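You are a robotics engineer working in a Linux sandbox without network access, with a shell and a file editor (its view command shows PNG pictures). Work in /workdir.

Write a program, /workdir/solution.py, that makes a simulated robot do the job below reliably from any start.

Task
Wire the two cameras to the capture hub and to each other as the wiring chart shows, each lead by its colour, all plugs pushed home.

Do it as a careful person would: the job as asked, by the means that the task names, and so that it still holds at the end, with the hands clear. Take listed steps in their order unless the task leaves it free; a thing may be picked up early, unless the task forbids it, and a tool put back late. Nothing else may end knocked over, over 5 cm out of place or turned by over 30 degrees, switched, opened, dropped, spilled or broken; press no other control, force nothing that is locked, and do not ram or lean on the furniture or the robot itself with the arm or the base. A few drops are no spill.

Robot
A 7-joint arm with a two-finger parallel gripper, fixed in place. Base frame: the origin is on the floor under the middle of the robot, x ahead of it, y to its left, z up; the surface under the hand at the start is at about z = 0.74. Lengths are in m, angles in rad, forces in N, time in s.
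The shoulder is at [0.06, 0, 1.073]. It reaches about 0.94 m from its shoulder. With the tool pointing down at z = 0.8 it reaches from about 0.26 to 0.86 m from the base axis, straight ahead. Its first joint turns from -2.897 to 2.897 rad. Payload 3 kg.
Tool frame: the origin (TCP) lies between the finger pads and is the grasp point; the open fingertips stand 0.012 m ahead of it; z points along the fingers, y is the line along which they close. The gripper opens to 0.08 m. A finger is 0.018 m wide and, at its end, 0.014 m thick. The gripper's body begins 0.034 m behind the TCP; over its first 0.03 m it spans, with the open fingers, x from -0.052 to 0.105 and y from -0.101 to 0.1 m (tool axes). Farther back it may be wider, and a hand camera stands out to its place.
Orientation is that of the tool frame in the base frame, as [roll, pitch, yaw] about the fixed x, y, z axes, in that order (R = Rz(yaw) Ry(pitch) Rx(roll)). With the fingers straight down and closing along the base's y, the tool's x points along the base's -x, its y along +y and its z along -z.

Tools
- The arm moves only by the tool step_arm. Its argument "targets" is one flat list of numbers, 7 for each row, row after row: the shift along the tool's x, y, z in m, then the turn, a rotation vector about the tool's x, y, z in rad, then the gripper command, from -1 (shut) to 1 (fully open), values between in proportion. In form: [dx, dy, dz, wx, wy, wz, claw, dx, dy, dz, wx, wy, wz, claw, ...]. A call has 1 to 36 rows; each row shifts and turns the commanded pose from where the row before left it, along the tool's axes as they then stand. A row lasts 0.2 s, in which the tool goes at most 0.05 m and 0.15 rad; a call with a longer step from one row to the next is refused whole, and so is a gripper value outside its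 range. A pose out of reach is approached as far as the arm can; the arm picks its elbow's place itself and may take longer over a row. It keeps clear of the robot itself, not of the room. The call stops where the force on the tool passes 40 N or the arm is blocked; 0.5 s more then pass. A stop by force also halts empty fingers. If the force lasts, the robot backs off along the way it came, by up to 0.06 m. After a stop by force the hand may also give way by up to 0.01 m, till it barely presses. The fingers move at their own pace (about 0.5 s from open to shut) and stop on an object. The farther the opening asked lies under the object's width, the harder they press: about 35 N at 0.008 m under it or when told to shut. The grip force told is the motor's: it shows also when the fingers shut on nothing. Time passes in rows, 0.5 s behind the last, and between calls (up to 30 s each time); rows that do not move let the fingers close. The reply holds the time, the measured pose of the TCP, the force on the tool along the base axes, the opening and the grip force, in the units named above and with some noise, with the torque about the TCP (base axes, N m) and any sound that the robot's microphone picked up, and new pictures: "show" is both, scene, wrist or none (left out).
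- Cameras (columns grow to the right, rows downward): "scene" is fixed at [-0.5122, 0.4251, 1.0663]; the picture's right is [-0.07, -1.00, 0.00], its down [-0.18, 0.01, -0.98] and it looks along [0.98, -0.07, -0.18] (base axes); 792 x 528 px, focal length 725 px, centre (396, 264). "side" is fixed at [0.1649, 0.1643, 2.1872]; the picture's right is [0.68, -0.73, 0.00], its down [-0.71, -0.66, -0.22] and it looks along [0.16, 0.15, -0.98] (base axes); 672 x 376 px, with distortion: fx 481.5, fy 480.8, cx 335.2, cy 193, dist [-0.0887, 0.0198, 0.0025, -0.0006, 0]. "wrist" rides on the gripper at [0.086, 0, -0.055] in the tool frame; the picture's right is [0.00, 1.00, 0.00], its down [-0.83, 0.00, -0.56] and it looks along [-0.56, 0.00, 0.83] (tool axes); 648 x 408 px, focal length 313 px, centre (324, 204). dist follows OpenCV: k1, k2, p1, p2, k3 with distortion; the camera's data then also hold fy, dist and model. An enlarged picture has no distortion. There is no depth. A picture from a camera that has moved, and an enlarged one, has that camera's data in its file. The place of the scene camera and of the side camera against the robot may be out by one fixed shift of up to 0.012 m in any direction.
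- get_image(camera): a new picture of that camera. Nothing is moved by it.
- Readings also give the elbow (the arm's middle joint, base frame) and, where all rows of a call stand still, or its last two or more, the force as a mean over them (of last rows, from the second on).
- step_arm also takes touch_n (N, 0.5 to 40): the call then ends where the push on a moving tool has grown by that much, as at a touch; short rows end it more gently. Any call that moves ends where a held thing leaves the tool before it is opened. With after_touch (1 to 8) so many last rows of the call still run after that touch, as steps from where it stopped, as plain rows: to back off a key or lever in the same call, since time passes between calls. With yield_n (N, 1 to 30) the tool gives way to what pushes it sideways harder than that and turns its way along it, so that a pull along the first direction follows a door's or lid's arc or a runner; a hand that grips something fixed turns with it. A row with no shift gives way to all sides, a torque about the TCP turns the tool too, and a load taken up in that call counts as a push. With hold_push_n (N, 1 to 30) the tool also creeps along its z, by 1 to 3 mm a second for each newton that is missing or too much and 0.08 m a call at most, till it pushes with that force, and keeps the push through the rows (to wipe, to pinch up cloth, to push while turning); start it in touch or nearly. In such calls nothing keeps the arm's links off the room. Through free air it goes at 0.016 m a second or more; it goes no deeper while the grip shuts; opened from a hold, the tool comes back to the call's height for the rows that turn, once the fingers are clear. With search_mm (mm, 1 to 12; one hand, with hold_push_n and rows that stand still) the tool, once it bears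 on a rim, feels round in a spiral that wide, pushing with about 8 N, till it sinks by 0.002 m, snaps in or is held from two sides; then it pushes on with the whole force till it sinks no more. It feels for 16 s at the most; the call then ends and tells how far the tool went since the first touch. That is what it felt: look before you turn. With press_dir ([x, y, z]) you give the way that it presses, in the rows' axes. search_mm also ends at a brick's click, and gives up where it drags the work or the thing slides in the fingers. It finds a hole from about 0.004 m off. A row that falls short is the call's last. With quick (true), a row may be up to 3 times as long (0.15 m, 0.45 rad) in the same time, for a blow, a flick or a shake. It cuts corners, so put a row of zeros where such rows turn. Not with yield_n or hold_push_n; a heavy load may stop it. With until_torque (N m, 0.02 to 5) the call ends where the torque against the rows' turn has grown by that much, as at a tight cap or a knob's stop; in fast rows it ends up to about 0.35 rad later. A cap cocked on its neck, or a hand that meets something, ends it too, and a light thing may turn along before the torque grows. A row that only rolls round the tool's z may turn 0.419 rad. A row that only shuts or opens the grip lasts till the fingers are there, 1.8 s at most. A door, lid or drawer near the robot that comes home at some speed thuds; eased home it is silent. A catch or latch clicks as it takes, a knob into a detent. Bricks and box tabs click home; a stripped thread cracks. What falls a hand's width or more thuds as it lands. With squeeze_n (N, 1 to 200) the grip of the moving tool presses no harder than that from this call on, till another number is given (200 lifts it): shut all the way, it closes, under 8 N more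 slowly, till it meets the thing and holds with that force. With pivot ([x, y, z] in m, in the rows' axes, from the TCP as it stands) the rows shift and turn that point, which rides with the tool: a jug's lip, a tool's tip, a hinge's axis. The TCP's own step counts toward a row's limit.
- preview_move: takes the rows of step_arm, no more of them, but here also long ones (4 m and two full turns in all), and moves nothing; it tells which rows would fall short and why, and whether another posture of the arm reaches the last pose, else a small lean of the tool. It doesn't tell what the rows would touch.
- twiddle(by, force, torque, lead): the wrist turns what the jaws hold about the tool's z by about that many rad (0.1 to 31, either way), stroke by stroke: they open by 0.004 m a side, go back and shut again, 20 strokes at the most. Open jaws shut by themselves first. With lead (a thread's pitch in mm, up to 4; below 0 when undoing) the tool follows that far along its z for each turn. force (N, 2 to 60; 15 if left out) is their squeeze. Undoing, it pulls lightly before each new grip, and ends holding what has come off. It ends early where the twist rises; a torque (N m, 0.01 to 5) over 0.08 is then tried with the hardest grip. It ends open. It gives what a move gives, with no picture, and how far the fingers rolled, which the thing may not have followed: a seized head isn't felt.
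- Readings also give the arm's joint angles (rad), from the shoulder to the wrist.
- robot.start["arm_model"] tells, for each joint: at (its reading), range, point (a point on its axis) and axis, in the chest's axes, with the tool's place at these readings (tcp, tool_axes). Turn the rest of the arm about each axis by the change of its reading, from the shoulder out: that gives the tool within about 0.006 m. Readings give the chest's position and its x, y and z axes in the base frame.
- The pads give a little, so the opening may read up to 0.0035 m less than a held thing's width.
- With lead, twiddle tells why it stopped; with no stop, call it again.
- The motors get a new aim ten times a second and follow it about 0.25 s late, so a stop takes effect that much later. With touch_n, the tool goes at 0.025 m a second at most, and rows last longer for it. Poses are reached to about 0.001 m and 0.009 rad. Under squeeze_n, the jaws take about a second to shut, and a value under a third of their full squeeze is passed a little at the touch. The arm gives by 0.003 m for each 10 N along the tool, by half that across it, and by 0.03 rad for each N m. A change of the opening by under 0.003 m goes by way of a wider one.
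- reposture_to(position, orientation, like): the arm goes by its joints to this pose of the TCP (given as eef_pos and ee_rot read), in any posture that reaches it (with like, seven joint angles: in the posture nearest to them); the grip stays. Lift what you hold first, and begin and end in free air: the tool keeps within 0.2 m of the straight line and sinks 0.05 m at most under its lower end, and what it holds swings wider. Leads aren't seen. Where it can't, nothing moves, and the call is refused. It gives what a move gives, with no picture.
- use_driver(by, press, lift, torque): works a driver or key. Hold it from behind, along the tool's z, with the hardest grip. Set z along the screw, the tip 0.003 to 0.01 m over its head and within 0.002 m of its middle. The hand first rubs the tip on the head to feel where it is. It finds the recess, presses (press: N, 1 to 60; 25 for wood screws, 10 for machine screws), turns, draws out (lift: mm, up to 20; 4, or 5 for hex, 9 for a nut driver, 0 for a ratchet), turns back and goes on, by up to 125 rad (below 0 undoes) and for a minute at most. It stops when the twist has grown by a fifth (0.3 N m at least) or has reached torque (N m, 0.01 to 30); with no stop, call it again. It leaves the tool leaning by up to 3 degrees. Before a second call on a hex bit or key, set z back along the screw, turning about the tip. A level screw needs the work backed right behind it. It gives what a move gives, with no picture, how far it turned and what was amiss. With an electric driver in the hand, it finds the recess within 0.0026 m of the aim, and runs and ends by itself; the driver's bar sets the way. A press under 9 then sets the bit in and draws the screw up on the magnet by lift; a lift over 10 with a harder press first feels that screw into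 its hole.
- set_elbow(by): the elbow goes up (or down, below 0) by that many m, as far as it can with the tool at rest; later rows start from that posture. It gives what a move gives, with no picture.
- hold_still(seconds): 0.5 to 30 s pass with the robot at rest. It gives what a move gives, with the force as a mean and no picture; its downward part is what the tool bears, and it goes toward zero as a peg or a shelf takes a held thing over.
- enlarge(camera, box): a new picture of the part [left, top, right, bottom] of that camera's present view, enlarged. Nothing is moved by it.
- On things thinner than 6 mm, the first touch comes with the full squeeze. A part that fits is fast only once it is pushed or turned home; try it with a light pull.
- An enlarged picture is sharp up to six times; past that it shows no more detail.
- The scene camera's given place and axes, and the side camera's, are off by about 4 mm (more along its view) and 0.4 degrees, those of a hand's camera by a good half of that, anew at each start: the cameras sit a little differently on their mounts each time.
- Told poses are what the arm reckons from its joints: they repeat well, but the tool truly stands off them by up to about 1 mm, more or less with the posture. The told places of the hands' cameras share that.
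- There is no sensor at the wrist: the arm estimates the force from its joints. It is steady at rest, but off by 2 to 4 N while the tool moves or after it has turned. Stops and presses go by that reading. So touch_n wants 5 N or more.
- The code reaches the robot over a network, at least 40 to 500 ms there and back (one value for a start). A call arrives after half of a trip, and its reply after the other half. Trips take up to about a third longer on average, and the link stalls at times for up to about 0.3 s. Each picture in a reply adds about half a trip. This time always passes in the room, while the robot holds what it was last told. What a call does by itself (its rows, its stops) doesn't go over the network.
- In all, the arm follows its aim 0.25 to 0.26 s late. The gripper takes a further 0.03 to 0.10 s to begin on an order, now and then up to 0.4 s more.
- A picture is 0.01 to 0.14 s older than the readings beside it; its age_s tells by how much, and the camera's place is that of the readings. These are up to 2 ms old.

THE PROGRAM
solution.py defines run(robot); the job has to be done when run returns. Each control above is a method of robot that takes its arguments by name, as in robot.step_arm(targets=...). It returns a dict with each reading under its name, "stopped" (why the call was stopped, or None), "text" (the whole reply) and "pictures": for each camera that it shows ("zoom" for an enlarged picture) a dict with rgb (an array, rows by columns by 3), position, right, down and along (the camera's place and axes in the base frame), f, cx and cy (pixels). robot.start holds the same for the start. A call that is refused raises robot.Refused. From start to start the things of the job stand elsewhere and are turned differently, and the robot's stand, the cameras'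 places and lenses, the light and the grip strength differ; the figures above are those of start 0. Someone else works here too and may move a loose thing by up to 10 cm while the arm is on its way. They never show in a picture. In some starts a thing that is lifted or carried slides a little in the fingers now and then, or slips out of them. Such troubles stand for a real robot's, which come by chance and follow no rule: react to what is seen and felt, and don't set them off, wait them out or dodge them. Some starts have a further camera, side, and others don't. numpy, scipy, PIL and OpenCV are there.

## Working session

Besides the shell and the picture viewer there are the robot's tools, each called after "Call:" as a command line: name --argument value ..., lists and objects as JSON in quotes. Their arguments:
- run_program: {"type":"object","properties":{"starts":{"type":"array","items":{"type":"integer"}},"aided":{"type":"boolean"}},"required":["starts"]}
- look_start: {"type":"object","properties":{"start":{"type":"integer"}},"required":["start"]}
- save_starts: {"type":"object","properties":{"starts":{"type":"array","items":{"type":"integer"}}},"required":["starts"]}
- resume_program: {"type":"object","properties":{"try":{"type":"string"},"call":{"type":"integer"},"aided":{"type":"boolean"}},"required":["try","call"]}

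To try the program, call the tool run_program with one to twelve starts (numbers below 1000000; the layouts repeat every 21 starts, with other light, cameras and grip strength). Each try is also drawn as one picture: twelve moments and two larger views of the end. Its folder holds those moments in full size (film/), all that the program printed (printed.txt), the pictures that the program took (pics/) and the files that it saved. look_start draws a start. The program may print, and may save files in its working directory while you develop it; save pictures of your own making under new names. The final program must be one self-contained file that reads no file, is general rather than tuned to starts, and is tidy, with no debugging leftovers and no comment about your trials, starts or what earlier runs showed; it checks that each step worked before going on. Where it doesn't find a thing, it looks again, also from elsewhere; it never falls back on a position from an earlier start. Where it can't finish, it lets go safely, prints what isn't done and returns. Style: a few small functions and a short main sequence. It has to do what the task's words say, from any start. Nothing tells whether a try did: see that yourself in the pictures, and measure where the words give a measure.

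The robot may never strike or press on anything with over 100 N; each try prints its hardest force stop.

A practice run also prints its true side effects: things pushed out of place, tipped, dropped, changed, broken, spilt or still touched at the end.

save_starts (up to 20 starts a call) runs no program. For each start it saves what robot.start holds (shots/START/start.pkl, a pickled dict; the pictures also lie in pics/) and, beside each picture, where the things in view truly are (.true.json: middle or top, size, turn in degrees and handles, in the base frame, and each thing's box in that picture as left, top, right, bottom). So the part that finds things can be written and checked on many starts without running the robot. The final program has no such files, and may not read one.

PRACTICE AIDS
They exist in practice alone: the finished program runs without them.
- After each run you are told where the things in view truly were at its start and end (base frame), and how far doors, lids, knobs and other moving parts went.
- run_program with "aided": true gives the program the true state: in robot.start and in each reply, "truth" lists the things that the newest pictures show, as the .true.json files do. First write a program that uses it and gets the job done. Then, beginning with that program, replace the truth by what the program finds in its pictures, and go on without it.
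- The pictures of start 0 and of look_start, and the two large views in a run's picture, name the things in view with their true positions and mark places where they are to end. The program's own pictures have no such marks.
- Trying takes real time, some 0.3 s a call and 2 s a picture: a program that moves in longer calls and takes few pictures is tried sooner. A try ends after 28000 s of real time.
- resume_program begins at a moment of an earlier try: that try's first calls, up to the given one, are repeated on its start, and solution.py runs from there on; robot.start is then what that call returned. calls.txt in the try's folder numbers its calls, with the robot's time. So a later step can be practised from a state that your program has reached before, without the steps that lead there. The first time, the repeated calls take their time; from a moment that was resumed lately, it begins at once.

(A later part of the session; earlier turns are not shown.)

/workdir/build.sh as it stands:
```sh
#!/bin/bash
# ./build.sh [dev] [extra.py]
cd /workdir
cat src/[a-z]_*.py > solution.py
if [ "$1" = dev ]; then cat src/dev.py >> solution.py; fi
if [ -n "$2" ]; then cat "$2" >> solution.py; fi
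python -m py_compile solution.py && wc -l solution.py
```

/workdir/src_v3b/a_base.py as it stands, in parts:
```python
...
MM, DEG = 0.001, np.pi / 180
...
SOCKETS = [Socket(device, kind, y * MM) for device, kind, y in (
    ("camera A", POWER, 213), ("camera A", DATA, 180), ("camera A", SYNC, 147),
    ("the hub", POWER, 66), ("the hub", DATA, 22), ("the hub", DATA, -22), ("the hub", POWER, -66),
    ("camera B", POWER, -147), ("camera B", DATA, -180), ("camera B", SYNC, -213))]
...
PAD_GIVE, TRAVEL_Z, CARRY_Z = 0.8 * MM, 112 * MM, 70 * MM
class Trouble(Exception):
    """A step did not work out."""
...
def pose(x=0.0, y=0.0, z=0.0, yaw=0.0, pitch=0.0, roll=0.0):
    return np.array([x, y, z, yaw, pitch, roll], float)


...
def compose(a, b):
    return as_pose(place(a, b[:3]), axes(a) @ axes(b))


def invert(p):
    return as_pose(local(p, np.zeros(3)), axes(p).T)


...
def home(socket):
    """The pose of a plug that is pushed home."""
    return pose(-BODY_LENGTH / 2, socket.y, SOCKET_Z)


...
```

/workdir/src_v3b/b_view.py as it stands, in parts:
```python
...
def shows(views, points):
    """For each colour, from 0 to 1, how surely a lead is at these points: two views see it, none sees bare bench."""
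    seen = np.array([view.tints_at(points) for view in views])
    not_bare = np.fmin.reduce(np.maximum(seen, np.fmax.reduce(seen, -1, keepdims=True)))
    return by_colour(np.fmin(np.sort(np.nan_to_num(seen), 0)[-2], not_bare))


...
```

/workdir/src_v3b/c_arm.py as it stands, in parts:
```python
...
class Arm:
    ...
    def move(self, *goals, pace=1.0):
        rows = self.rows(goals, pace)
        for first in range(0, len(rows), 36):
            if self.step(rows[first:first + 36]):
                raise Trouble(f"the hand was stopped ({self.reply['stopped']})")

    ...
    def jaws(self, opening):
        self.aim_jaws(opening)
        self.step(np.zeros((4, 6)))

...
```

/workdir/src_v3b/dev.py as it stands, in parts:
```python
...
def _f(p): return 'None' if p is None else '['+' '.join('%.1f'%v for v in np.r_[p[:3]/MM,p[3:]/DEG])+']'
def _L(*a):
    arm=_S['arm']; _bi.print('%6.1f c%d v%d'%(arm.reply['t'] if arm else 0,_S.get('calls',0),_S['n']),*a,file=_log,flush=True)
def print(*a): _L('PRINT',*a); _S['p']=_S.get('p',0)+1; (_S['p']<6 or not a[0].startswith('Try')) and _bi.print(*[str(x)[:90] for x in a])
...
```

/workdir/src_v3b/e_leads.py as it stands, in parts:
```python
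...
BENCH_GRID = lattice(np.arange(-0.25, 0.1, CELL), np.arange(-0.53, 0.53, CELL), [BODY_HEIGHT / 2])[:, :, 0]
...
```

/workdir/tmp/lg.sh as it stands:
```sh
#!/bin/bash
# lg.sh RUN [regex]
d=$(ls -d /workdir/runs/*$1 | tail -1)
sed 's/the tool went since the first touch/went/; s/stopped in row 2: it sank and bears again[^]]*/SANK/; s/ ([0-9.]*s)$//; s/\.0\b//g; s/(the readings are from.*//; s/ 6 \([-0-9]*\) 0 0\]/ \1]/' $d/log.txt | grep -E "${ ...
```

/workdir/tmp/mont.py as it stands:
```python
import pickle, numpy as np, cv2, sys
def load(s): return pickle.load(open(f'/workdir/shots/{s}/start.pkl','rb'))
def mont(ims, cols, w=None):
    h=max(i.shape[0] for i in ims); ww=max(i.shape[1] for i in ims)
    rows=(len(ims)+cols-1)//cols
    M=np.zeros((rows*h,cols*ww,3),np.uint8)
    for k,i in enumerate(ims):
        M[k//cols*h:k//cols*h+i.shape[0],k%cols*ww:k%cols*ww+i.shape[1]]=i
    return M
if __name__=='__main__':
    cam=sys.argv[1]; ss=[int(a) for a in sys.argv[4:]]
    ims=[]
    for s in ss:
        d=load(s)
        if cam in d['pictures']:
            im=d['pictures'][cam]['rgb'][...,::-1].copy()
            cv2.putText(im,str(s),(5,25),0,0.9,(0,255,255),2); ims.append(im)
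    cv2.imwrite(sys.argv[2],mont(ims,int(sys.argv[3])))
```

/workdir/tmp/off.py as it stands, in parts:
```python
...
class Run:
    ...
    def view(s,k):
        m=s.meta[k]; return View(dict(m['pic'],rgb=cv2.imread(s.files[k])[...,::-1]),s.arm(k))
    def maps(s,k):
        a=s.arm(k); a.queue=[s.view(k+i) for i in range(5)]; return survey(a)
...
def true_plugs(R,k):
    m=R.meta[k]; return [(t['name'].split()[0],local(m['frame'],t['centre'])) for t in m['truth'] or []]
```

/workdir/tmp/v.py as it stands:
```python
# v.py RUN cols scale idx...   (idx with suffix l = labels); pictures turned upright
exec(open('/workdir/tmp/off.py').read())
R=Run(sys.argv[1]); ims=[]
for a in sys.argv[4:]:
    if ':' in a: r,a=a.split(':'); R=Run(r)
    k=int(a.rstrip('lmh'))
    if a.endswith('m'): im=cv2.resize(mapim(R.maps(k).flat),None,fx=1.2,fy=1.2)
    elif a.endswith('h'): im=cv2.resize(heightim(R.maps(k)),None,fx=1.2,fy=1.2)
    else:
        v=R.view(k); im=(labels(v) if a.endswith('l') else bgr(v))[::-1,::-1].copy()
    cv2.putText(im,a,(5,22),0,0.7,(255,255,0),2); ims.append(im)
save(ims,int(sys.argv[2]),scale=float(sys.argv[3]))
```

```bash
cd /workdir && tmp/lg.sh 020_start73 | sed -n '/ 2[78][0-9.]* c16[0-9] .*next_job/,/push_home True/p' | grep -v find_plugs | cut -c1-170 | head -14; tmp/lg.sh 020_start95 'measure_plug.* q 0.[56]' 
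cat > tmp/drops.py <<'E'


_R=np.random.default_rng(); _D={'n':0}
def _drop(arm,where):
    _D['n']+=1; _S['stat'].update(['DROP']); _L('DROP',where,_f(arm.hand))
    arm.jaws(arm.opening+12*MM); arm.jaws(0); raise Trouble('dropped')
_mg,_ph=measure_grip,push_home
def measure_grip(arm,job,grip):
    if _D['n']<5 and _R.random()<0.22:
        there=pose(-0.14,job.socket.y,CARRY_Z-grip[2]); arm.move(arm.hand+_R.random()*(there-arm.hand)); _drop(arm,'carry '+job.lead.colour)
    return _mg(arm,job,grip)
def push_home(arm,socket,grip):
    if _D['n']<5 and _R.random()<0.15:
        there=compose(home(socket),invert(grip))-pose(socket.kind.tip+20*MM,0,-20*MM); arm.move(arm.hand+_R.random()*(there-arm.hand)); _drop(arm,'before %d'%SOCKETS.index(socket))
    return _ph(arm,socket,grip)
E
./build.sh dev tmp/drops.py
```

```text
 279.2 c163 v62 next_job >>> blue [-66 176 6 -24] -> 1 
 290.4 c169 v65 measure_plug [-68.1 177.8 6.3 -18 1.4 0.9] q 0.89 
 290.4 c169 v65 freest [-71.8 179 15.8 -18 -6] cost -0.1 crowd 0
 298.5 c172 v65 close_on off [-0.4 0.6 -0.3] w 17.2
 302.5 c175 v66 measure_grip [7.7 0.1 -8.1 -0.3 24.6] was [3.4 -0 -9.6 0 7.7] q 0.63/0.90 w 17.2 
 315.9 c178 v66    step [-25.3 180.3 51.6 -0.9 -25.2 0.3] w 16.9 F [-1.3 -1.4  1.3] ['went: [0.0021, 0.0021, -0.0007]', 'SANK]
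 318 c179 v66 push_home False off [-28.5 -0.5 19.1 0 0.1]
 319.9 c181 v67 measure_grip [3 0.2 -9.9 -0.5 8.1] was [7.7 0.1 -8.1 -0.3 24.6] q 0.65/0.83 w 16.9 
 328.9 c184 v67    step [-19 179.7 59.8 0.6 -7 -0.5] w 16.9 F [-2.2 -0.6  0. ] ['went: [0.0043, 0.0042, 0.0005]', 'heard: snap', 'SANK]
 328.9 c184 v67 push_home True off [0.4 -0 0.4 0.1 1.1]
 283.5 c196 v74 measure_plug [-193.2 -37.6 5.9 -85.4 0.3 -4.3] q 0.59 
 372 c250 v92 measure_plug [-116.6 -220.7 4.5 -53.9 1.3 29.7] q 0.66 
 632.1 c416 v150 measure_plug [-152.7 -196.3 5.3 -70.9 0 -5.6] q 0.56 
1135 solution.py
```

Call:
run_program --starts '[105,106,107,109,111,113,117,124]' --aided true

```text
start 105: the program ran to its end; ended at 1046 s after 651 calls; force stops 0; side effects: none; picture: runs/021_start105/film.png
truly, at the start (base frame, m): red lead middle [0.238, 0.6, 0.743]; red plug middle [0.223, 0.702, 0.746], turned -18.0 degrees; red plug middle [0.311, 0.674, 0.746], turned -18.0 degrees; blue lead middle [0.212, 0.508, 0.744]; blue plug middle [0.238, 0.613, 0.746], turned -44.0 degrees; blue plug middle [0.319, 0.538, 0.746], turned -46.0 degrees; yellow lead middle [0.309, 0.4, 0.743]; yellow plug middle [0.306, 0.579, 0.746], turned -50.0 degrees; yellow plug middle [0.486, 0.37, 0.746], turned -49.0 degrees; green lead middle [0.456, 0.157, 0.743]; green plug middle [0.512, 0.251, 0.746], turned -61.0 degrees; green plug middle [0.565, 0.155, 0.746], turned -61.0 degrees; black lead middle [0.74, 0.068, 0.743]; black plug middle [0.707, 0.166, 0.746], turned -8.0 degrees; black plug middle [0.798, 0.153, 0.746], turned -8.0 degrees
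truly, at the end (base frame, m): red lead middle [0.306, 0.476, 0.777]; red plug middle [0.316, 0.589, 0.79], turned -45.0 degrees; red plug middle [0.42, 0.485, 0.79], turned -45.0 degrees; blue lead middle [0.334, 0.447, 0.766]; blue plug middle [0.339, 0.565, 0.789], turned -44.0 degrees; blue plug middle [0.45, 0.454, 0.79], turned -45.0 degrees; yellow lead middle [0.431, 0.356, 0.755]; yellow plug middle [0.364, 0.543, 0.79], turned -44.0 degrees; yellow plug middle [0.619, 0.289, 0.79], turned -44.0 degrees; green lead middle [0.474, 0.304, 0.773]; green plug middle [0.482, 0.422, 0.79], turned -45.0 degrees; green plug middle [0.594, 0.31, 0.79], turned -44.0 degrees; black lead middle [0.477, 0.299, 0.776]; black plug middle [0.513, 0.391, 0.791], turned -45.0 degrees; black plug middle [0.57, 0.334, 0.79], turned -45.0 degrees
Trying again: dropped.
Trying again: dropped.
Trying again: dropped.
Trying again: dropped.
Trying again: dropped.
All ten plugs are home.
{'shift': 8, 'DROP': 5, 'push_True': 10}

start 106: the program ran to its end; ended at 2223 s after 1712 calls; force stops 0; side effects: none; picture: runs/021_start106/film.png
truly, at the start (base frame, m): red lead middle [0.049, 0.715, 0.743]; red plug middle [0.102, 0.803, 0.746], turned -57.0 degrees; red plug middle [0.152, 0.725, 0.746], turned -57.0 degrees; blue lead middle [0.152, 0.601, 0.743]; blue plug middle [0.201, 0.7, 0.746], turned -57.0 degrees; blue plug middle [0.262, 0.608, 0.746], turned -57.0 degrees; yellow lead middle [0.462, 0.381, 0.743]; yellow plug middle [0.411, 0.553, 0.746], turned -34.0 degrees; yellow plug middle [0.641, 0.401, 0.746], turned -33.0 degrees; green lead middle [0.595, 0.303, 0.744]; green plug middle [0.576, 0.411, 0.746], turned -19.0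 degrees; green plug middle [0.679, 0.373, 0.746], turned -19.0 degrees; black lead middle [0.614, 0.206, 0.744]; black plug middle [0.676, 0.298, 0.746], turned -57.0 degrees; black plug middle [0.713, 0.2, 0.746], turned -63.0 degrees
truly, at the end (base frame, m): red lead middle [0.307, 0.616, 0.776]; red plug middle [0.316, 0.73, 0.79], turned -45.0 degrees; red plug middle [0.42, 0.626, 0.79], turned -45.0 degrees; blue lead middle [0.333, 0.586, 0.772]; blue plug middle [0.34, 0.706, 0.79], turned -42.0 degrees; blue plug middle [0.451, 0.595, 0.79], turned -45.0 degrees; yellow lead middle [0.429, 0.494, 0.759]; yellow plug middle [0.364, 0.685, 0.79], turned -44.0 degrees; yellow plug middle [0.619, 0.43, 0.79], turned -44.0 degrees; green lead middle [0.476, 0.444, 0.772]; green plug middle [0.482, 0.564, 0.79], turned -45.0 degrees; green plug middle [0.593, 0.452, 0.79], turned -45.0 degrees; black lead middle [0.44, 0.438, 0.759]; black plug middle [0.513, 0.533, 0.79], turned -45.0 degrees; black plug middle [0.534, 0.393, 0.746], turned -85.0 degrees
Trying again: dropped.
Trying again: dropped.
Trying again: dropped.
Trying again: dropped.
Trying again: dropped.
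Not wired: a power socket of camera B.
{'shift': 7, 'push_True': 9, 'DROP': 5}

start 107: the program ran to its end; ended at 713 s after 454 calls; force stops 0; side effects: none; picture: runs/021_start107/film.png
truly, at the start (base frame, m): red lead middle [-0.023, 0.637, 0.741]; red plug middle [0.021, 0.73, 0.746], turned -51.0 degrees; red plug middle [0.078, 0.658, 0.746], turned -51.0 degrees; blue lead middle [0.229, 0.593, 0.743]; blue plug middle [0.252, 0.701, 0.746], turned -42.0 degrees; blue plug middle [0.334, 0.627, 0.746], turned -42.0 degrees; yellow lead middle [0.323, 0.409, 0.743]; yellow plug middle [0.273, 0.582, 0.746], turned -34.0 degrees; yellow plug middle [0.501, 0.427, 0.746], turned -34.0 degrees; green lead middle [0.387, 0.272, 0.743]; green plug middle [0.401, 0.38, 0.746], turned -37.0 degrees; green plug middle [0.488, 0.313, 0.746], turned -37.0 degrees; black lead middle [0.68, 0.25, 0.743]; black plug middle [0.663, 0.351, 0.746], turned -17.0 degrees; black plug middle [0.751, 0.325, 0.746], turned -17.0 degrees
truly, at the end (base frame, m): red lead middle [0.272, 0.58, 0.776]; red plug middle [0.28, 0.695, 0.79], turned -45.0 degrees; red plug middle [0.384, 0.591, 0.79], turned -45.0 degrees; blue lead middle [0.296, 0.552, 0.773]; blue plug middle [0.304, 0.67, 0.79], turned -42.0 degrees; blue plug middle [0.415, 0.56, 0.79], turned -45.0 degrees; yellow lead middle [0.395, 0.458, 0.758]; yellow plug middle [0.329, 0.649, 0.79], turned -44.0 degrees; yellow plug middle [0.583, 0.395, 0.79], turned -45.0 degrees; green lead middle [0.44, 0.41, 0.773]; green plug middle [0.446, 0.528, 0.79], turned -44.0 degrees; green plug middle [0.558, 0.416, 0.79], turned -45.0 degrees; black lead middle [0.442, 0.405, 0.774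]; black plug middle [0.478, 0.498, 0.79], turned -45.0 degrees; black plug middle [0.535, 0.44, 0.79], turned -45.0 degrees
Trying again: dropped.
Trying again: dropped.
Trying again: dropped.
All ten plugs are home.
{'shift': 3, 'push_True': 10, 'DROP': 3}

start 109: the program ran to its end; ended at 1026 s after 712 calls; force stops 0; side effects: none; picture: runs/021_start109/film.png
truly, at the start (base frame, m): red lead middle [0.054, 0.588, 0.742]; red plug middle [0.076, 0.689, 0.746], turned -39.0 degrees; red plug middle [0.148, 0.631, 0.746], turned -39.0 degrees; blue lead middle [0.163, 0.643, 0.743]; blue plug middle [0.21, 0.743, 0.746], turned -55.0 degrees; blue plug middle [0.273, 0.653, 0.746], turned -55.0 degrees; yellow lead middle [0.282, 0.386, 0.742]; yellow plug middle [0.251, 0.564, 0.746], turned -40.0 degrees; yellow plug middle [0.462, 0.385, 0.746], turned -40.0 degrees; green lead middle [0.468, 0.251, 0.743]; green plug middle [0.507, 0.354, 0.746], turned -51.0 degrees; green plug middle [0.577, 0.268, 0.746], turned -51.0 degrees; black lead middle [0.655, 0.293, 0.743]; black plug middle [0.728, 0.365, 0.746], turned -72.0 degrees; black plug middle [0.757, 0.278, 0.746], turned -72.0 degrees
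truly, at the end (base frame, m): red lead middle [0.272, 0.581, 0.775]; red plug middle [0.281, 0.695, 0.79], turned -45.0 degrees; red plug middle [0.384, 0.591, 0.79], turned -45.0 degrees; blue lead middle [0.3, 0.553, 0.765]; blue plug middle [0.304, 0.671, 0.79], turned -43.0 degrees; blue plug middle [0.415, 0.56, 0.79], turned -45.0 degrees; yellow lead middle [0.411, 0.462, 0.771]; yellow plug middle [0.329, 0.65, 0.79], turned -45.0 degrees; yellow plug middle [0.583, 0.395, 0.79], turned -46.0 degrees; green lead middle [0.442, 0.406, 0.771]; green plug middle [0.447, 0.527, 0.79], turned -40.0 degrees; green plug middle [0.558, 0.416, 0.79], turned -45.0 degrees; black lead middle [0.444, 0.403, 0.774]; black plug middle [0.478, 0.498, 0.79], turned -45.0 degrees; black plug middle [0.535, 0.44, 0.79], turned -45.0 degrees
Trying again: dropped.
Trying again: something keeps the fingers off the green plug.
Trying again: something keeps the fingers off the green plug.
Trying again: dropped.
Trying again: dropped.
All ten plugs are home.
{'shift': 7, 'push_True': 11, 'DROP': 5}

start 111: the program ran to its end; ended at 706 s after 448 calls; force stops 0; side effects: none; picture: runs/021_start111/film.png
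truly, at the start (base frame, m): red lead middle [0.284, 0.601, 0.743]; red plug middle [0.296, 0.704, 0.746], turned -33.0 degrees; red plug middle [0.373, 0.654, 0.746], turned -33.0 degrees; blue lead middle [0.24, 0.389, 0.742]; blue plug middle [0.279, 0.492, 0.746], turned -51.0 degrees; blue plug middle [0.348, 0.407, 0.747], turned -51.0 degrees; yellow lead middle [0.374, 0.313, 0.743]; yellow plug middle [0.389, 0.493, 0.746], turned -55.0 degrees; yellow plug middle [0.547, 0.267, 0.746], turned -55.0 degrees; green lead middle [0.543, 0.225, 0.743]; green plug middle [0.606, 0.315, 0.746], turned -65.0 degrees; green plug middle [0.652, 0.215, 0.746], turned -65.0 degrees; black lead middle [0.705, 0.181, 0.743]; black plug middle [0.782, 0.256, 0.746], turned -78.0 degrees; black plug middle [0.802, 0.166, 0.746], turned -78.0 degrees
truly, at the end (base frame, m): red lead middle [0.377, 0.475, 0.778]; red plug middle [0.386, 0.589, 0.791], turned -45.0 degrees; red plug middle [0.49, 0.485, 0.79], turned -45.0 degrees; blue lead middle [0.403, 0.446, 0.774]; blue plug middle [0.409, 0.565, 0.791], turned -45.0 degrees; blue plug middle [0.521, 0.454, 0.79], turned -46.0 degrees; yellow lead middle [0.499, 0.354, 0.758]; yellow plug middle [0.435, 0.543, 0.79], turned -44.0 degrees; yellow plug middle [0.69, 0.289, 0.79], turned -44.0 degrees; green lead middle [0.547, 0.302, 0.773]; green plug middle [0.553, 0.422, 0.79], turned -45.0 degrees; green plug middle [0.665, 0.31, 0.79], turned -44.0 degrees; black lead middle [0.555, 0.293, 0.777]; black plug middle [0.584, 0.392, 0.79], turned -45.0 degrees; black plug middle [0.641, 0.334, 0.791], turned -46.0 degrees
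All ten plugs are home.
{'shift': 5, 'push_True': 10, 'again': 1}

start 113: the program ran to its end; ended at 2472 s after 1724 calls; force stops 0; side effects: none; picture: runs/021_start113/film.png
truly, at the start (base frame, m): red lead middle [0.305, 0.695, 0.743]; red plug middle [0.326, 0.784, 0.746], turned -30.0 degrees; red plug middle [0.406, 0.738, 0.746], turned -30.0 degrees; blue lead middle [0.245, 0.531, 0.743]; blue plug middle [0.277, 0.636, 0.746], turned -47.0 degrees; blue plug middle [0.352, 0.556, 0.746], turned -47.0 degrees; yellow lead middle [0.391, 0.356, 0.743]; yellow plug middle [0.381, 0.535, 0.746], turned -47.0 degrees; yellow plug middle [0.57, 0.333, 0.746], turned -48.0 degrees; green lead middle [0.572, 0.284, 0.743]; green plug middle [0.555, 0.392, 0.746], turned -21.0 degrees; green plug middle [0.658, 0.352, 0.746], turned -21.0 degrees; black lead middle [0.735, 0.151, 0.743]; black plug middle [0.796, 0.234, 0.746], turned -63.0 degrees; black plug middle [0.838, 0.153, 0.746], turned -63.0 degrees
truly, at the end (base frame, m): red lead middle [0.37, 0.557, 0.778]; red plug middle [0.387, 0.659, 0.79], turned -45.0 degrees; red plug middle [0.491, 0.556, 0.79], turned -45.0 degrees; blue lead middle [0.404, 0.515, 0.773]; blue plug middle [0.41, 0.635, 0.79], turned -43.0 degrees; blue plug middle [0.521, 0.524, 0.79], turned -45.0 degrees; yellow lead middle [0.499, 0.424, 0.759]; yellow plug middle [0.435, 0.614, 0.79], turned -44.0 degrees; yellow plug middle [0.689, 0.36, 0.79], turned -45.0 degrees; green lead middle [0.5, 0.377, 0.756]; green plug middle [0.553, 0.493, 0.79], turned -45.0 degrees; green plug middle [0.612, 0.335, 0.746], turned -79.0 degrees; black lead middle [0.551, 0.37, 0.768]; black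 plug middle [0.584, 0.462, 0.79], turned -45.0 degrees; black plug middle [0.641, 0.405, 0.79], turned -45.0 degrees
Trying again: dropped.
Trying again: dropped.
Trying again: there is no way to shift the green plug.
Trying again: there is no way to shift the green plug.
Trying again: there is no way to shift the green plug.
Not wired: a data socket of camera B.
{'shift': 7, 'DROP': 5, 'push_True': 10}

start 117: the program ran to its end; ended at 2516 s after 1791 calls; force stops 1, the hardest at 40 N; side effects: none; picture: runs/021_start117/film.png
truly, at the start (base frame, m): red lead middle [0.183, 0.596, 0.742]; red plug middle [0.156, 0.696, 0.746], turned -11.0 degrees; red plug middle [0.246, 0.678, 0.746], turned -11.0 degrees; blue lead middle [0.344, 0.606, 0.743]; blue plug middle [0.345, 0.716, 0.746], turned -30.0 degrees; blue plug middle [0.44, 0.66, 0.746], turned -30.0 degrees; yellow lead middle [0.373, 0.467, 0.743]; yellow plug middle [0.348, 0.646, 0.746], turned -42.0 degrees; yellow plug middle [0.553, 0.46, 0.746], turned -42.0 degrees; green lead middle [0.5, 0.262, 0.741]; green plug middle [0.498, 0.372, 0.746], turned -29.0 degrees; green plug middle [0.595, 0.319, 0.746], turned -29.0 degrees; black lead middle [0.74, 0.168, 0.743]; black plug middle [0.801, 0.251, 0.746], turned -63.0 degrees; black plug middle [0.843, 0.169, 0.746], turned -63.0 degrees
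truly, at the end (base frame, m): red lead middle [0.417, 0.5, 0.769]; red plug middle [0.313, 0.435, 0.706], turned 85.0 degrees; red plug middle [0.526, 0.591, 0.789], turned -46.0 degrees; blue lead middle [0.434, 0.553, 0.779]; blue plug middle [0.445, 0.671, 0.789], turned -45.0 degrees; blue plug middle [0.556, 0.56, 0.79], turned -48.0 degrees; yellow lead middle [0.539, 0.486, 0.777]; yellow plug middle [0.47, 0.65, 0.79], turned -38.0 degrees; yellow plug middle [0.724, 0.395, 0.79], turned -46.0 degrees; green lead middle [0.58, 0.41, 0.773]; green plug middle [0.588, 0.528, 0.79], turned -45.0 degrees; green plug middle [0.7, 0.417, 0.79], turned -46.0 degrees; black lead middle [0.583, 0.405, 0.776]; black plug middle [0.619, 0.498, 0.79], turned -45.0 degrees; black plug middle [0.676, 0.44, 0.79], turned -45.0 degrees
Trying again: dropped.
Trying again: dropped.
Trying again: dropped.
Trying again: dropped.
Trying again: dropped.
Not wired: a power socket of camera A.
{'DROP': 5, 'push_True': 14, 'shift': 9, 'again': 1}

start 124: the program ran to its end; ended at 829 s after 566 calls; force stops 0; side effects: none; picture: runs/021_start124/film.png
truly, at the start (base frame, m): red lead middle [0.069, 0.477, 0.741]; red plug middle [0.104, 0.574, 0.746], turned -47.0 degrees; red plug middle [0.169, 0.506, 0.746], turned -46.0 degrees; blue lead middle [0.185, 0.553, 0.743]; blue plug middle [0.232, 0.668, 0.746], turned -70.0 degrees; blue plug middle [0.268, 0.564, 0.746], turned -71.0 degrees; yellow lead middle [0.284, 0.325, 0.743]; yellow plug middle [0.361, 0.491, 0.746], turned -74.0 degrees; yellow plug middle [0.428, 0.222, 0.746], turned -74.0 degrees; green lead middle [0.413, 0.203, 0.743]; green plug middle [0.423, 0.312,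 0.746], turned -35.0 degrees; green plug middle [0.513, 0.248, 0.746], turned -35.0 degrees; black lead middle [0.635, 0.153, 0.743]; black plug middle [0.7, 0.233, 0.746], turned -65.0 degrees; black plug middle [0.738, 0.15, 0.746], turned -65.0 degrees
truly, at the end (base frame, m): red lead middle [0.306, 0.476, 0.778]; red plug middle [0.316, 0.589, 0.791], turned -45.0 degrees; red plug middle [0.42, 0.485, 0.791], turned -45.0 degrees; blue lead middle [0.347, 0.438, 0.768]; blue plug middle [0.339, 0.565, 0.79], turned -44.0 degrees; blue plug middle [0.451, 0.454, 0.79], turned -45.0 degrees; yellow lead middle [0.429, 0.353, 0.759]; yellow plug middle [0.364, 0.543, 0.79], turned -44.0 degrees; yellow plug middle [0.619, 0.289, 0.789], turned -45.0 degrees; green lead middle [0.475, 0.304, 0.773]; green plug middle [0.482, 0.422, 0.79], turned -45.0 degrees; green plug middle [0.594, 0.31, 0.79], turned -44.0 degrees; black lead middle [0.477, 0.299, 0.775]; black plug middle [0.513, 0.391, 0.79], turned -45.0 degrees; black plug middle [0.57, 0.334, 0.79], turned -45.0 degrees
Trying again: dropped.
Trying again: dropped.
Trying again: dropped.
Trying again: dropped.
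All ten plugs are home.
{'shift': 6, 'DROP': 4, 'push_True': 10}
```

```bash
cd /workdir; P='>>>|DROP|PRINT Try|COVER|pop|False|again|loose_seats|plan_shift|far_end|thud'; f(){ tmp/lg.sh 021_start$1 "$P" | grep -v 'again: dropped' | grep -v 'TROUBLE' | sed 's/next_job //; s/PRINT Trying again//; s/ crowd [0-9.]*//; s/ -0\]/]/' | cut -c1-130; }; echo == 106; f 106 | sed -n '/>>> black/,$p' | head -34; echo == 113; f 113 | sed -n '/>>> green.*[0-9] $/,$p' | head -44
```

```text
== 106
 837.2 c541 v192 >>> black [-78 -346 6 -12] -> 6 
 878.1 c568 v201 >>> black [-182 -246 6 -84] -> 7 
 900.1 c579 v204 DROP carry black [-150.6 -170.4 79 -21.3 -0.2 0.2]
 917.4 c593 v209 >>> black None -> 7 
 917.4 c593 v209 far_end [-208.8 -87.1 3 -161.2 -0 0]
 931.1 c605 v215 : there is no way to shift the black plug.
 944.5 c616 v220 >>> black None -> 7 
 944.5 c616 v220 far_end [-209.7 -76.3 3 175.6 -0 0]
 957.7 c628 v226 : there is no way to shift the black plug.
 971.1 c639 v231 >>> black None -> 7 
 971.1 c639 v231 far_end [-207.9 -71.7 3 157.4 -0 0]
 984 c651 v237 : there is no way to shift the black plug.
 997.4 c662 v242 >>> black None -> 7 
 997.4 c662 v242 far_end [-208.1 -88.4 3 -157.5 -0 0]
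1011 c674 v248 : there is no way to shift the black plug.
1024.7 c685 v253 >>> black None -> 7 
1024.7 c685 v253 far_end [-209.1 -70.8 3 166.2 -0 0]
1037.7 c697 v259 : there is no way to shift the black plug.
1052.2 c708 v264 >>> black None -> 7 
1052.2 c708 v264 far_end [-209.7 -80.4 3 -173.8 -0 0]
1065.7 c720 v270 : there is no way to shift the black plug.
1080.2 c731 v275 >>> black None -> 7 
1080.2 c731 v275 far_end [-209.2 -70.5 3 165.5 -0 0]
1093.6 c743 v281 : there is no way to shift the black plug.
1106.8 c754 v286 >>> black None -> 7 
1106.8 c754 v286 far_end [-209.9 -79.3 3 178.1 -0 0]
1120.1 c766 v292 : there is no way to shift the black plug.
1133.9 c777 v297 >>> black None -> 7 
1133.9 c777 v297 far_end [-207.7 -66.8 3 155.1 -0 0]
1146.9 c789 v303 : there is no way to shift the black plug.
1160.4 c800 v308 >>> black None -> 7 
1160.4 c800 v308 far_end [-207.4 -89.7 3 -153.4 -0 0]
1174.2 c812 v314 : there is no way to shift the black plug.
1188.1 c823 v319 >>> black None -> 7 
== 113
 388.6 c242 v88 >>> green [-178 -74 6 36] -> 5 
 432.7 c269 v97 >>> green [-116 -226 6 -60] -> 8 
 454.6 c280 v100 DROP carry green [-137 -185.9 79.9 -7 -0.1 0.2]
 472.6 c294 v105 >>> green None -> 8 
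 472.6 c294 v105 far_end [-214.1 -71.4 3 168.2 -0 0]
 487.4 c306 v111 : there is no way to shift the green plug.
 501.6 c317 v116 >>> green None -> 8 
 501.6 c317 v116 far_end [-214.1 -73.6 3 -175.9 -0 0]
 516.4 c329 v122 : there is no way to shift the green plug.
 530 c340 v127 >>> green None -> 8 
 530 c340 v127 far_end [-214.5 -74 3 180 -0 0]
 546.3 c352 v133 : there is no way to shift the green plug.
 560.4 c363 v138 >>> green None -> 8 
 560.4 c363 v138 far_end [-214.3 -76.1 3 -174.5 -0 0]
 575.3 c375 v144 : there is no way to shift the green plug.
 589.5 c386 v149 >>> green None -> 8 
 589.5 c386 v149 far_end [-214.4 -70.9 3 172.2 -0 0]
 606.1 c398 v155 : there is no way to shift the green plug.
 620.7 c409 v160 >>> green None -> 8 
 620.7 c409 v160 far_end [-214.2 -73.6 3 -175.8 -0 0]
 638.5 c421 v166 : there is no way to shift the green plug.
 652.3 c432 v171 >>> green None -> 8 
 652.3 c432 v171 far_end [-213.6 -79.2 3 -166.5 -0 0]
 668 c444 v177 : there is no way to shift the green plug.
 683.4 c455 v182 >>> green None -> 8 
 683.4 c455 v182 far_end [-214.3 -72 3 180 -0 0]
 697.6 c467 v188 : there is no way to shift the green plug.
 712.2 c478 v193 >>> green None -> 8 
 712.2 c478 v193 far_end [-214.5 -74 3 180 -0 0]
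 727.3 c490 v199 : there is no way to shift the green plug.
 741.2 c501 v204 >>> green None -> 8 
 741.2 c501 v204 far_end [-214.4 -74 3 180 -0 0]
 756.1 c513 v210 : there is no way to shift the green plug.
 772.4 c524 v215 >>> red [54 254 6 12] -> 3 
 787.1 c536 v221 plan_shift [-52.7 259.5 13.5 -15] open 18 behind 110 cost 3 n5 z30 -> [-203.4 182.4 15 20]
 816.6 c553 v226 >>> red [-116 244 6 48] -> 3 
 842.4 c566 v230 DROP before 3 [-95.5 66 84.6 -0.1 -11.5 0.6]
 861.1 c580 v235 >>> red [-84 70 6 0] -> 3 
 880.7 c591 v238 DROP carry red [-99.7 69.1 79.6 -0 -4.9 -0.1]
 900.8 c605 v243 >>> red [-92 72 6 0] -> 3 
 917.1 c617 v249 plan_shift [-158.3 80.9 13.5 -15] open 18 behind 70 cost 2.2 n5 z30 -> [-248.1 51.3 15 -23.6]
 945.4 c634 v254 >>> red [-190 224 6 48] -> 0 
 967 c645 v257 DROP carry red [-182.6 219.2 77.9 39.3 0.2 -0.1]
 985.5 c659 v262 >>> red [-182 208 6 24] -> 0 
```

```bash
cd /workdir && python tmp/v.py 021_start106 3 0.8 208m 206 207 021_start113:104m 102 103; cat tmp/off.py | sed -n 1,200p | cut -c1-220
```

```text
import sys,glob,pickle,json,os; sys.path.insert(0,'/workdir/tmp')
from mont import mont
src=''.join(open(f).read() for f in sorted(glob.glob('/workdir/src/[a-z]_*.py')))
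exec(compile(src,'sol','exec'))
np.set_printoptions(suppress=True,precision=2,linewidth=200)
def fmt(p): return '['+' '.join('%.1f'%v for v in np.r_[p[:3]/MM,p[3:]/DEG])+']'
def bgr(v): return np.clip(v.rgb[...,::-1],0,255).astype(np.uint8).copy()
def dots(v,pts,im=None,col=(0,255,255),r=6):
    im=bgr(v) if im is None else im
    for u in v.project(pts)[0]: cv2.circle(im,tuple(np.round(u*8).astype(int)),r,col,-1,cv2.LINE_AA,3)
    return im
def overlay(v,parts,at,im=None,col=(0,255,255)):
    return dots(v,place(at,silhouette(v,parts,at)[0]),im,col)
CC=dict(zip(COLOURS,[(0,0,255),(0,255,0),(255,80,0),(0,255,255),(255,0,255)]))
def labels(v):
    im=np.repeat(v.grey[...,None]*0.5,3,2)
    for c,col in CC.items():
        t=by_colour(v.tints)[c]; a=np.nan_to_num(t)[...,None]; im=im*(1-a)+a*np.array(col)
        if c=='black': im[np.isnan(t)]=im[np.isnan(t)]*0.7+[40,30,0]
    return np.clip(im,0,255).astype(np.uint8)
def mapim(maps):
    im=np.zeros(BENCH_GRID.shape[:2]+(3,))+40
    for c,col in CC.items():
        a=maps[c][...,None]; im=im*(1-a)+a*np.array(col)
    return np.clip(im,0,255).astype(np.uint8)[::-1,::-1].copy()
COL='red blue yellow red blue green black black green yellow'.split()
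def leads(): return {c:Lead(c,[s for s,k in zip(SOCKETS,COL) if k==c],SOCKETS[COL.index(c)].kind) for c in COLOURS}
def parse(t): v=np.array(t.split(),float); return np.r_[v[:3]*MM,v[3:]*DEG,np.zeros(6-len(v))]
class FakeArm(Arm):
    hand=None; opening=None
    def __init__(s,m):
        s.hand,s.opening,s.frame,s.mount_error,s.white=m['hand'],m['opening'],m['frame'],m['mount_error'],m['white']
        s.seated={SOCKETS[i]:COL[i] for i in m['seated']}; s.queue=[]
    def aim_jaws(s,o): pass
    def within_reach(s,h): return h
    def look_from(s,*a): return s.queue.pop(0)
class Run:
    def __init__(s,name):
        g=sorted(glob.glob('/workdir/runs/*'+name)); s.dir=g[-1]; s.meta=[]
        with open(s.dir+'/views.pkl','rb') as f:
            while True:
                try: s.meta.append(pickle.load(f))
                except EOFError: break
        s.files=sorted([f for f in glob.glob(s.dir+'/pics/*.png') if not os.path.basename(f).startswith('000_')],key=lambda f:int(os.path.basename(f).split('_')[0]))
        s.files=s.files[len(s.files)-len(s.meta):]
    def arm(s,k): return FakeArm(s.meta[k])
    def view(s,k):
        m=s.meta[k]; return View(dict(m['pic'],rgb=cv2.imread(s.files[k])[...,::-1]),s.arm(k))
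    def maps(s,k):
        a=s.arm(k); a.queue=[s.view(k+i) for i in range(5)]; return survey(a)
def save(ims,cols,name='a',scale=1):
    M=mont(ims,cols)
    if scale!=1: M=cv2.resize(M,None,fx=scale,fy=scale,interpolation=cv2.INTER_AREA)
    cv2.imwrite(f'/workdir/tmp/{name}.png',M)

def heightim(b):
    im=np.zeros(BENCH_GRID.shape[:2]+(3,))+20
    for c,col in CC.items():
        h=b.height[c]; im[h>0]=np.array(col)*(0.3+0.7*h[h>0,None]/0.045)
    return np.clip(im,0,255).astype(np.uint8)[::-1,::-1].copy()
def true_plugs(R,k):
    m=R.meta[k]; return [(t['name'].split()[0],local(m['frame'],t['centre'])) for t in m['truth'] or []]
```

View /workdir/tmp/a.png

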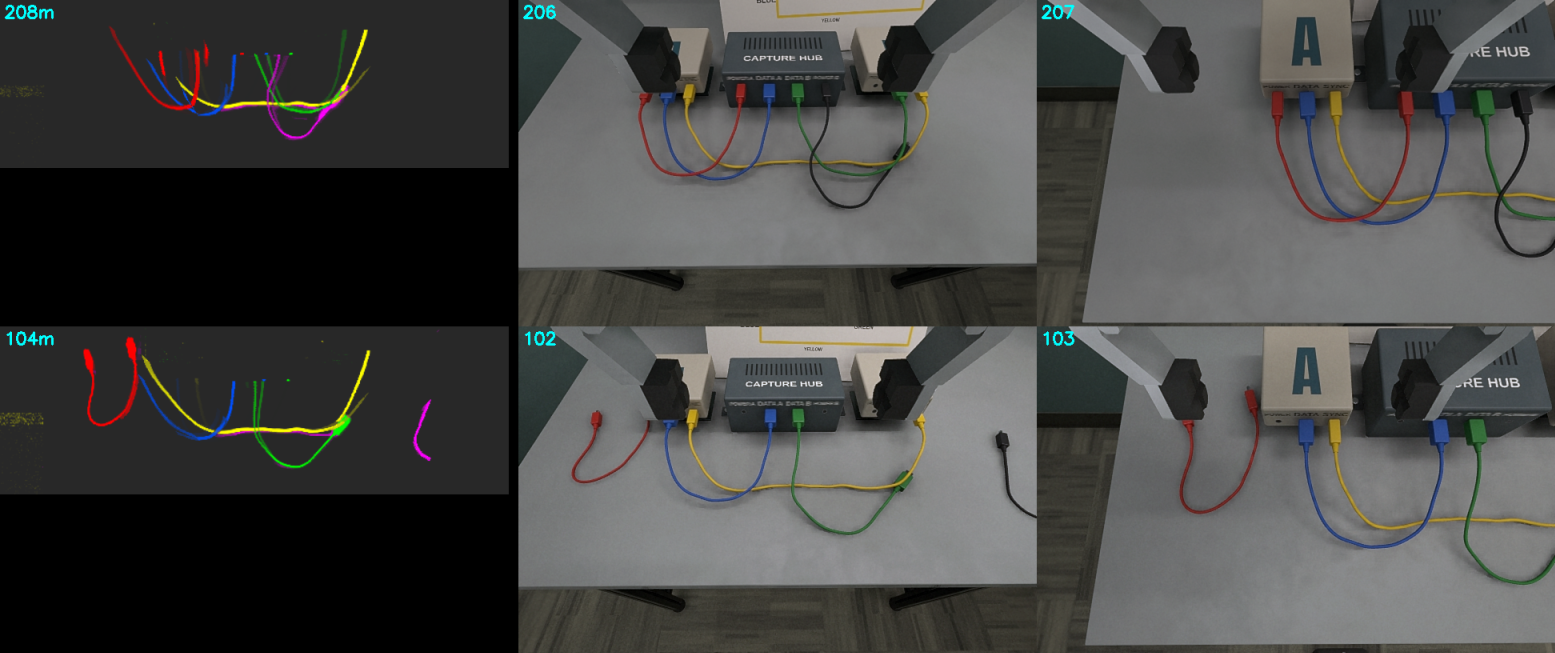

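```bash
cd /workdir && P='>>>|DROP|PRINT Try|COVER|pop|False|again|loose_seats|plan_shift|far_end|thud|passed its'; f(){ tmp/lg.sh 021_start$1 "$P" | grep -v 'again: dropped' | grep -v 'TROUBLE' | sed 's/next_job //; s/PRINT Trying again//; s/ crowd [0-9.]*//; s/ -0\]/]/' | cut -c1-130; }; echo == 117; f 117 | head -62
```

```text
== 117
  27.9 c22 v11 >>> yellow [-90 -46 6 0] -> 9 
  49.7 c35 v15 DROP before 9 [-93.6 -212.3 79.8 -0.1 -3.6 0.3]
  66.9 c49 v20 >>> yellow [-84 -216 6 -12] -> 9 
 112.6 c76 v29 >>> yellow [-114 194 6 60] -> 2 
 132.3 c87 v32 DROP carry yellow [-125 173 79.3 33.7 -0.1 -0.3]
 150.4 c101 v37 >>> yellow [-118 174 6 48] -> 2 
 197.7 c128 v46 >>> blue [-28 176 6 12] -> 4 
 215.3 c140 v52 plan_shift [-79.4 165.3 13.5 0] open 19 behind 50 cost 1.5 n5 z30 -> [-150 200 15 0]
 242.7 c157 v57 >>> blue [-100 198 6 0] -> 4 
 285.7 c184 v66 >>> blue [-140 170 6 48] -> 1 
 331.4 c211 v75 >>> green [-188 -70 6 12] -> 5 
 373.8 c238 v84 >>> green [-148 -168 6 -48] -> 8 
 417.2 c265 v93 >>> red [-150 326 6 36] -> 3 
 459.9 c292 v102 >>> red [-218 218 6 96] -> 0 
 485.6 c303 v105 DROP carry red [-147 212.8 79.7 9.8 -0.8 0.2]
 503.5 c317 v110 >>> red [-122 214 6 48] -> 0 
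 525.2 c328 v113 DROP carry red [-134 210.6 84.1 27.8 -12.3 0]
 544.1 c342 v118 >>> red [-64 190 6 24] -> 0 
 560.1 c354 v124 plan_shift [-102.4 170 13.5 30] open 15 behind 40 cost 2.3 n4 z85 -> [-137 204.9 15 25.7]
 578.2 c361 v124    step [-137.3 205 111.9 25.8 0.2 0.3] w 13.8 F [ 0.4 -2.4 -2.8] ['heard: pop']
 584.3 c367 v127 loose_seats [2, 3, 4, 5, 8, 9] loose []
 597 c377 v132 >>> blue [-16 154 6 -12] -> 1 
 611.2 c389 v138 plan_shift [-76.3 161.6 13.5 0] open 16 behind 60 cost 1.7 n5 z30 -> [-145 120.5 15 42.1]
 640.9 c406 v143 >>> red [-130 174 6 48] -> 0 CLEAR
 656.4 c418 v149 plan_shift [-157.2 144.1 13.5 45] open 17 behind 40 cost 1.6 n4 z30 -> [-209.6 153.2 15 45.7]
 684.3 c435 v154 >>> blue [-96 158 6 24] -> 1 
 726.7 c462 v163 >>> red [-190 180 6 72] -> 0 
 751.3 c475 v167 DROP before 0 [-121.1 213.2 80.3 0.3 -2.3 0]
 753 c476 v167    step [-121.2 213.2 80.3 0.3 -2.3 0] w 24.2 F [-1.3 -1.6 -0.9] ['heard: thud']
 768.9 c489 v172 >>> red [-54 188 6 12] -> 0 
 790 c500 v175    step [-139.9 212.5 83.1 -0.1 0.1 -0.2] w 12.2 F [-0.5 -0.8 -0.9] ['heard: pop']
 806.4 c512 v179 loose_seats [0, 2, 3, 4, 5, 8, 9] loose [4]
 827.5 c519 v179 press_again 4
 833.4 c525 v182 loose_seats [0, 2, 3, 4, 5, 8, 9] loose []
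 846.4 c535 v187 >>> blue [12 226 6 12] -> 1 
 861.7 c547 v193 plan_shift [-43.3 213.5 22.6 0 -24] open 21 behind 50 cost 4.3 n4 z85 -> [-142.4 205.1 17.6 37.9]
 872.6 c551 v193    step [-43 214.2 87.6 0.1 -24.1 -0.1] w 6.7 F [-0.6 -0.1  0.2] ['heard: pop', 'stopped in row 7: the force on t
 872.6 c551 v193 : the hand was stopped (stopped in row 7: the force on the tool passed its limit at 40 N 
 882.1 c559 v196 loose_seats [2, 3, 4, 5, 8, 9] loose []
 895.2 c569 v201 >>> blue None -> 1 
 895.2 c569 v201 far_end [-171.5 156.7 3 166.4 -0 0]
 908.8 c581 v207 : there is no way to shift the blue plug.
 922.5 c592 v212 >>> blue None -> 1 
 922.5 c592 v212 far_end [-148.9 82.6 3 130.7 -0 0]
 937.2 c604 v218 : there is no way to shift the blue plug.
 954.4 c615 v223 >>> blue None -> 1 
 954.4 c615 v223 far_end [-172.3 153.3 3 170.8 -0 0]
 969.8 c627 v229 : there is no way to shift the blue plug.
 983 c638 v234 >>> blue None -> 1 
 983 c638 v234 far_end [-174.7 146.2 3 179.4 -0 0]
 997.5 c650 v240 : there is no way to shift the blue plug.
1019.1 c661 v245 >>> blue None -> 1 
1019.1 c661 v245 far_end [-149.5 83 3 130.9 -0 0]
1033.8 c673 v251 : there is no way to shift the blue plug.
1047.3 c684 v256 >>> blue None -> 1 
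1047.3 c684 v256 far_end [-174.3 150.5 3 167.6 -0 0]
1062.7 c696 v262 : there is no way to shift the blue plug.
1075.8 c707 v267 >>> blue None -> 1 
1075.8 c707 v267 far_end [-171.7 157.4 3 164.7 -0 0]
1091.1 c719 v273 : there is no way to shift the blue plug.
1104 c730 v278 >>> blue None -> 1 
1104 c730 v278 far_end [-148.1 81.6 3 131 -0 0]
```

```bash
cd /workdir && python tmp/v.py 021_start117 4 0.62 110 111 112 118 119 120 172 173 174 198 199 196m; tmp/lg.sh 021_start117 | sed -n '/ 544.1 .*next_job/,/ 578.2/p;/ 768.9.*next_job/,/ 790 /p' | grep -v 'find_plugs' | cut -c1-150;  tmp/lg.sh 021_start109 'seat green|loose_seats|pop' | tail -8 | cut -c1-120
```

```text
 544.1 c342 v118 next_job >>> red [-64 190 6 24] -> 0 
 554.2 c348 v121 measure_plug [-66.4 187.4 6.3 23.6 2.1 -4.6] q 0.83 ERR [0.6 0.2 0.3 -1.4] tilt 90
 554.2 c348 v121 freest none
 554.2 c348 v121 trace_cable 24 [-175.8 107.5 2 79.5]
 560.1 c354 v124 trace_cable 40 [-128.5 54 27 -176]
 560.1 c354 v124 lying_on []
 560.1 c354 v124 plan_shift [-102.4 170 13.5 30 -0] open 15 behind 40 cost 2.3 crowd 0.5 n4 z85 -> [-137 204.9 15 25.7]
 569.5 c357 v124 close_on off [0.6 0.1 -0.2] w 2.7
 578.2 c361 v124    step [-137.3 205 111.9 25.8 0.2 0.3] w 13.8 F [ 0.4 -2.4 -2.8] ['heard: pop']
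 768.9 c489 v172 next_job >>> red [-54 188 6 12] -> 0 
 778.8 c495 v175 measure_plug [-57.6 188.3 6.8 15.6 0.4 -3.6] q 0.90 ERR [0.2 0.5 0.8 0.5] tilt 90
 778.8 c495 v175 freest [-67.1 185.7 17.6 15.6 -18] cost 1.2 crowd 0
 786.2 c498 v175 close_on off [0.4 0.5 -0.5] w 12.2
 790 c500 v175    step [-139.9 212.5 83.1 -0.1 0.1 -0.2] w 12.2 F [-0.5 -0.8 -0.9] ['heard: pop']
 809.4 c560 v198    step [-224.8 -111 30.2 143.4 0.1 0.1] w 2.9 F [-1.1 -0.6  0.4] ['heard: pop']
 823.1 c569 v201 best_fit seat green y-22 [-0.4 -0.4 0 4.7 -0.6 0] q 0.94
 823.1 c569 v201 best_fit seat green y-180 [0.7 -0.2 -0 -0.2 -0.1 0.1] q 0.94
 823.1 c569 v201 loose_seats [0, 1, 2, 3, 4, 5, 8, 9] loose []
1021.6 c710 v255 best_fit seat green y-22 [-0.4 -0.4 0 4.6 -0.6 0.1] q 0.94
1021.6 c710 v255 best_fit seat green y-180 [0.8 -0.4 0 0.3 -0.1 0.1] q 0.95
1021.6 c710 v255 loose_seats [0, 1, 2, 3, 4, 5, 6, 7, 8, 9] loose []
```

View /workdir/tmp/a.png

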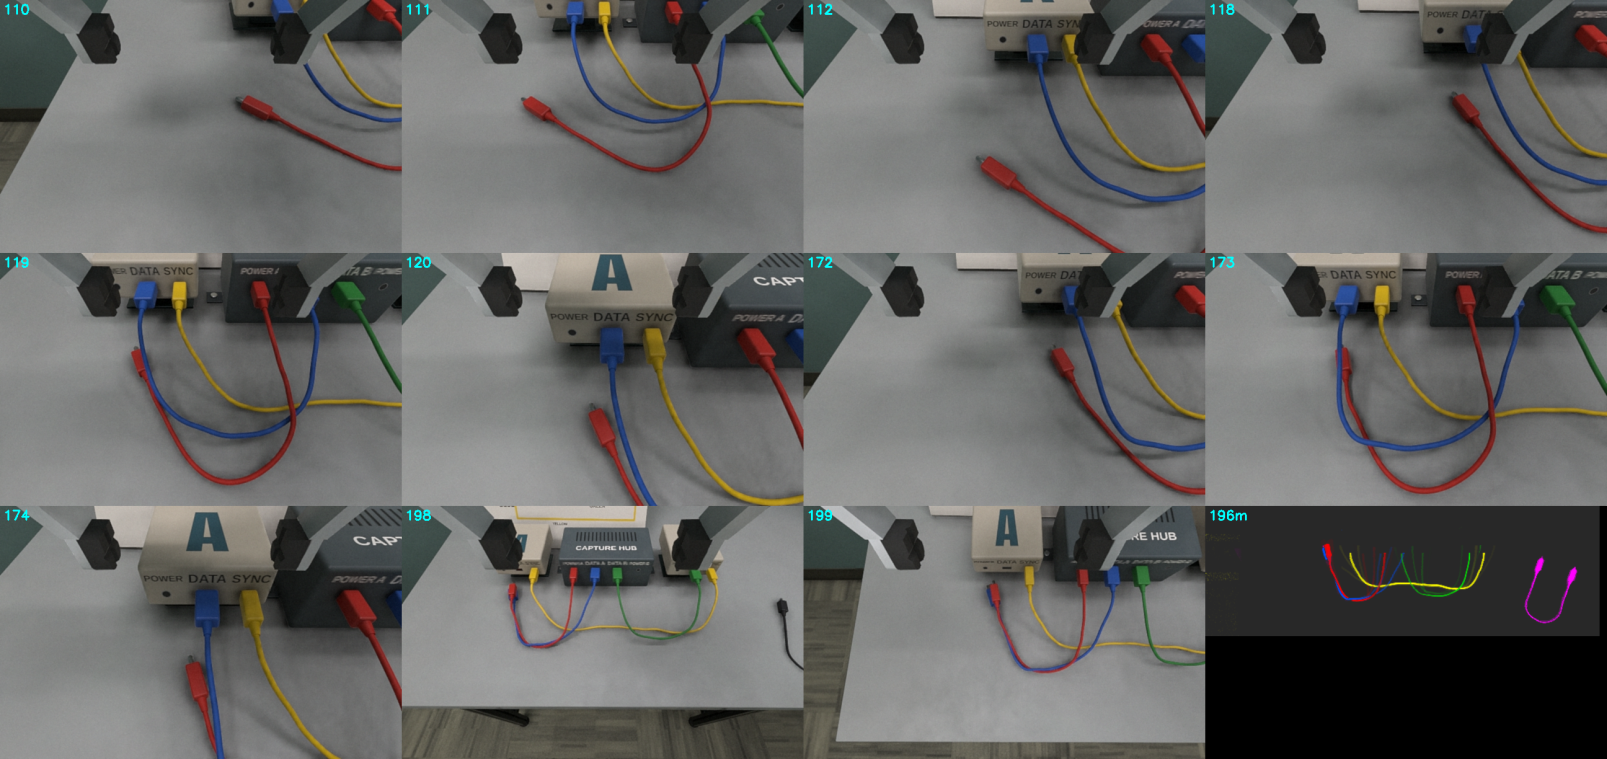

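```bash
cd /workdir
cat > tmp/t9.py <<'E'
# collect survey maps + truth
exec(open('/workdir/tmp/off.py').read())
import re
out=[]
for d in sorted(glob.glob('/workdir/runs/021_*'))+sorted(glob.glob('/workdir/runs/019_*'))[:4]:
    R=Run(os.path.basename(d)); last=None; n=0
    for l in open(d+'/log.txt'):
        m=re.search(r' v(\d+) next_job >>> (\w+) (None)?',l)
        if not m: continue
        k=int(m[1])-5; key=(m[2],m[3],len(R.meta[k]['seated']))
        n=n+1 if key==last and m[3] else 0; last=key
        if n>2: continue
        b=R.maps(k); T={}
        for j in range(5):
            for c,p in true_plugs(R,k+j):
                if not any(np.linalg.norm(p-q)<8*MM for q in T.get(c,[])): T.setdefault(c,[]).append(p)
        views=[R.view(k+i) for i in range(5)]
        solid=shows(views,BENCH_GRID)
        out.append(dict(run=os.path.basename(d),k=k,seated=R.meta[k]['seated'],flat={c:np.uint8(v*255) for c,v in b.flat.items()},solid={c:np.uint8(np.nan_to_num(v)*255) for c,v in solid.items()},truth=T))
import zlib
open('/workdir/tmp/surveys.pkz','wb').write(zlib.compress(pickle.dumps(out),1)); print(len(out))
E
time python tmp/t9.py
```

```text
272
real	9m22.093s
user	9m9.255s
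sys	0m10.426s
```

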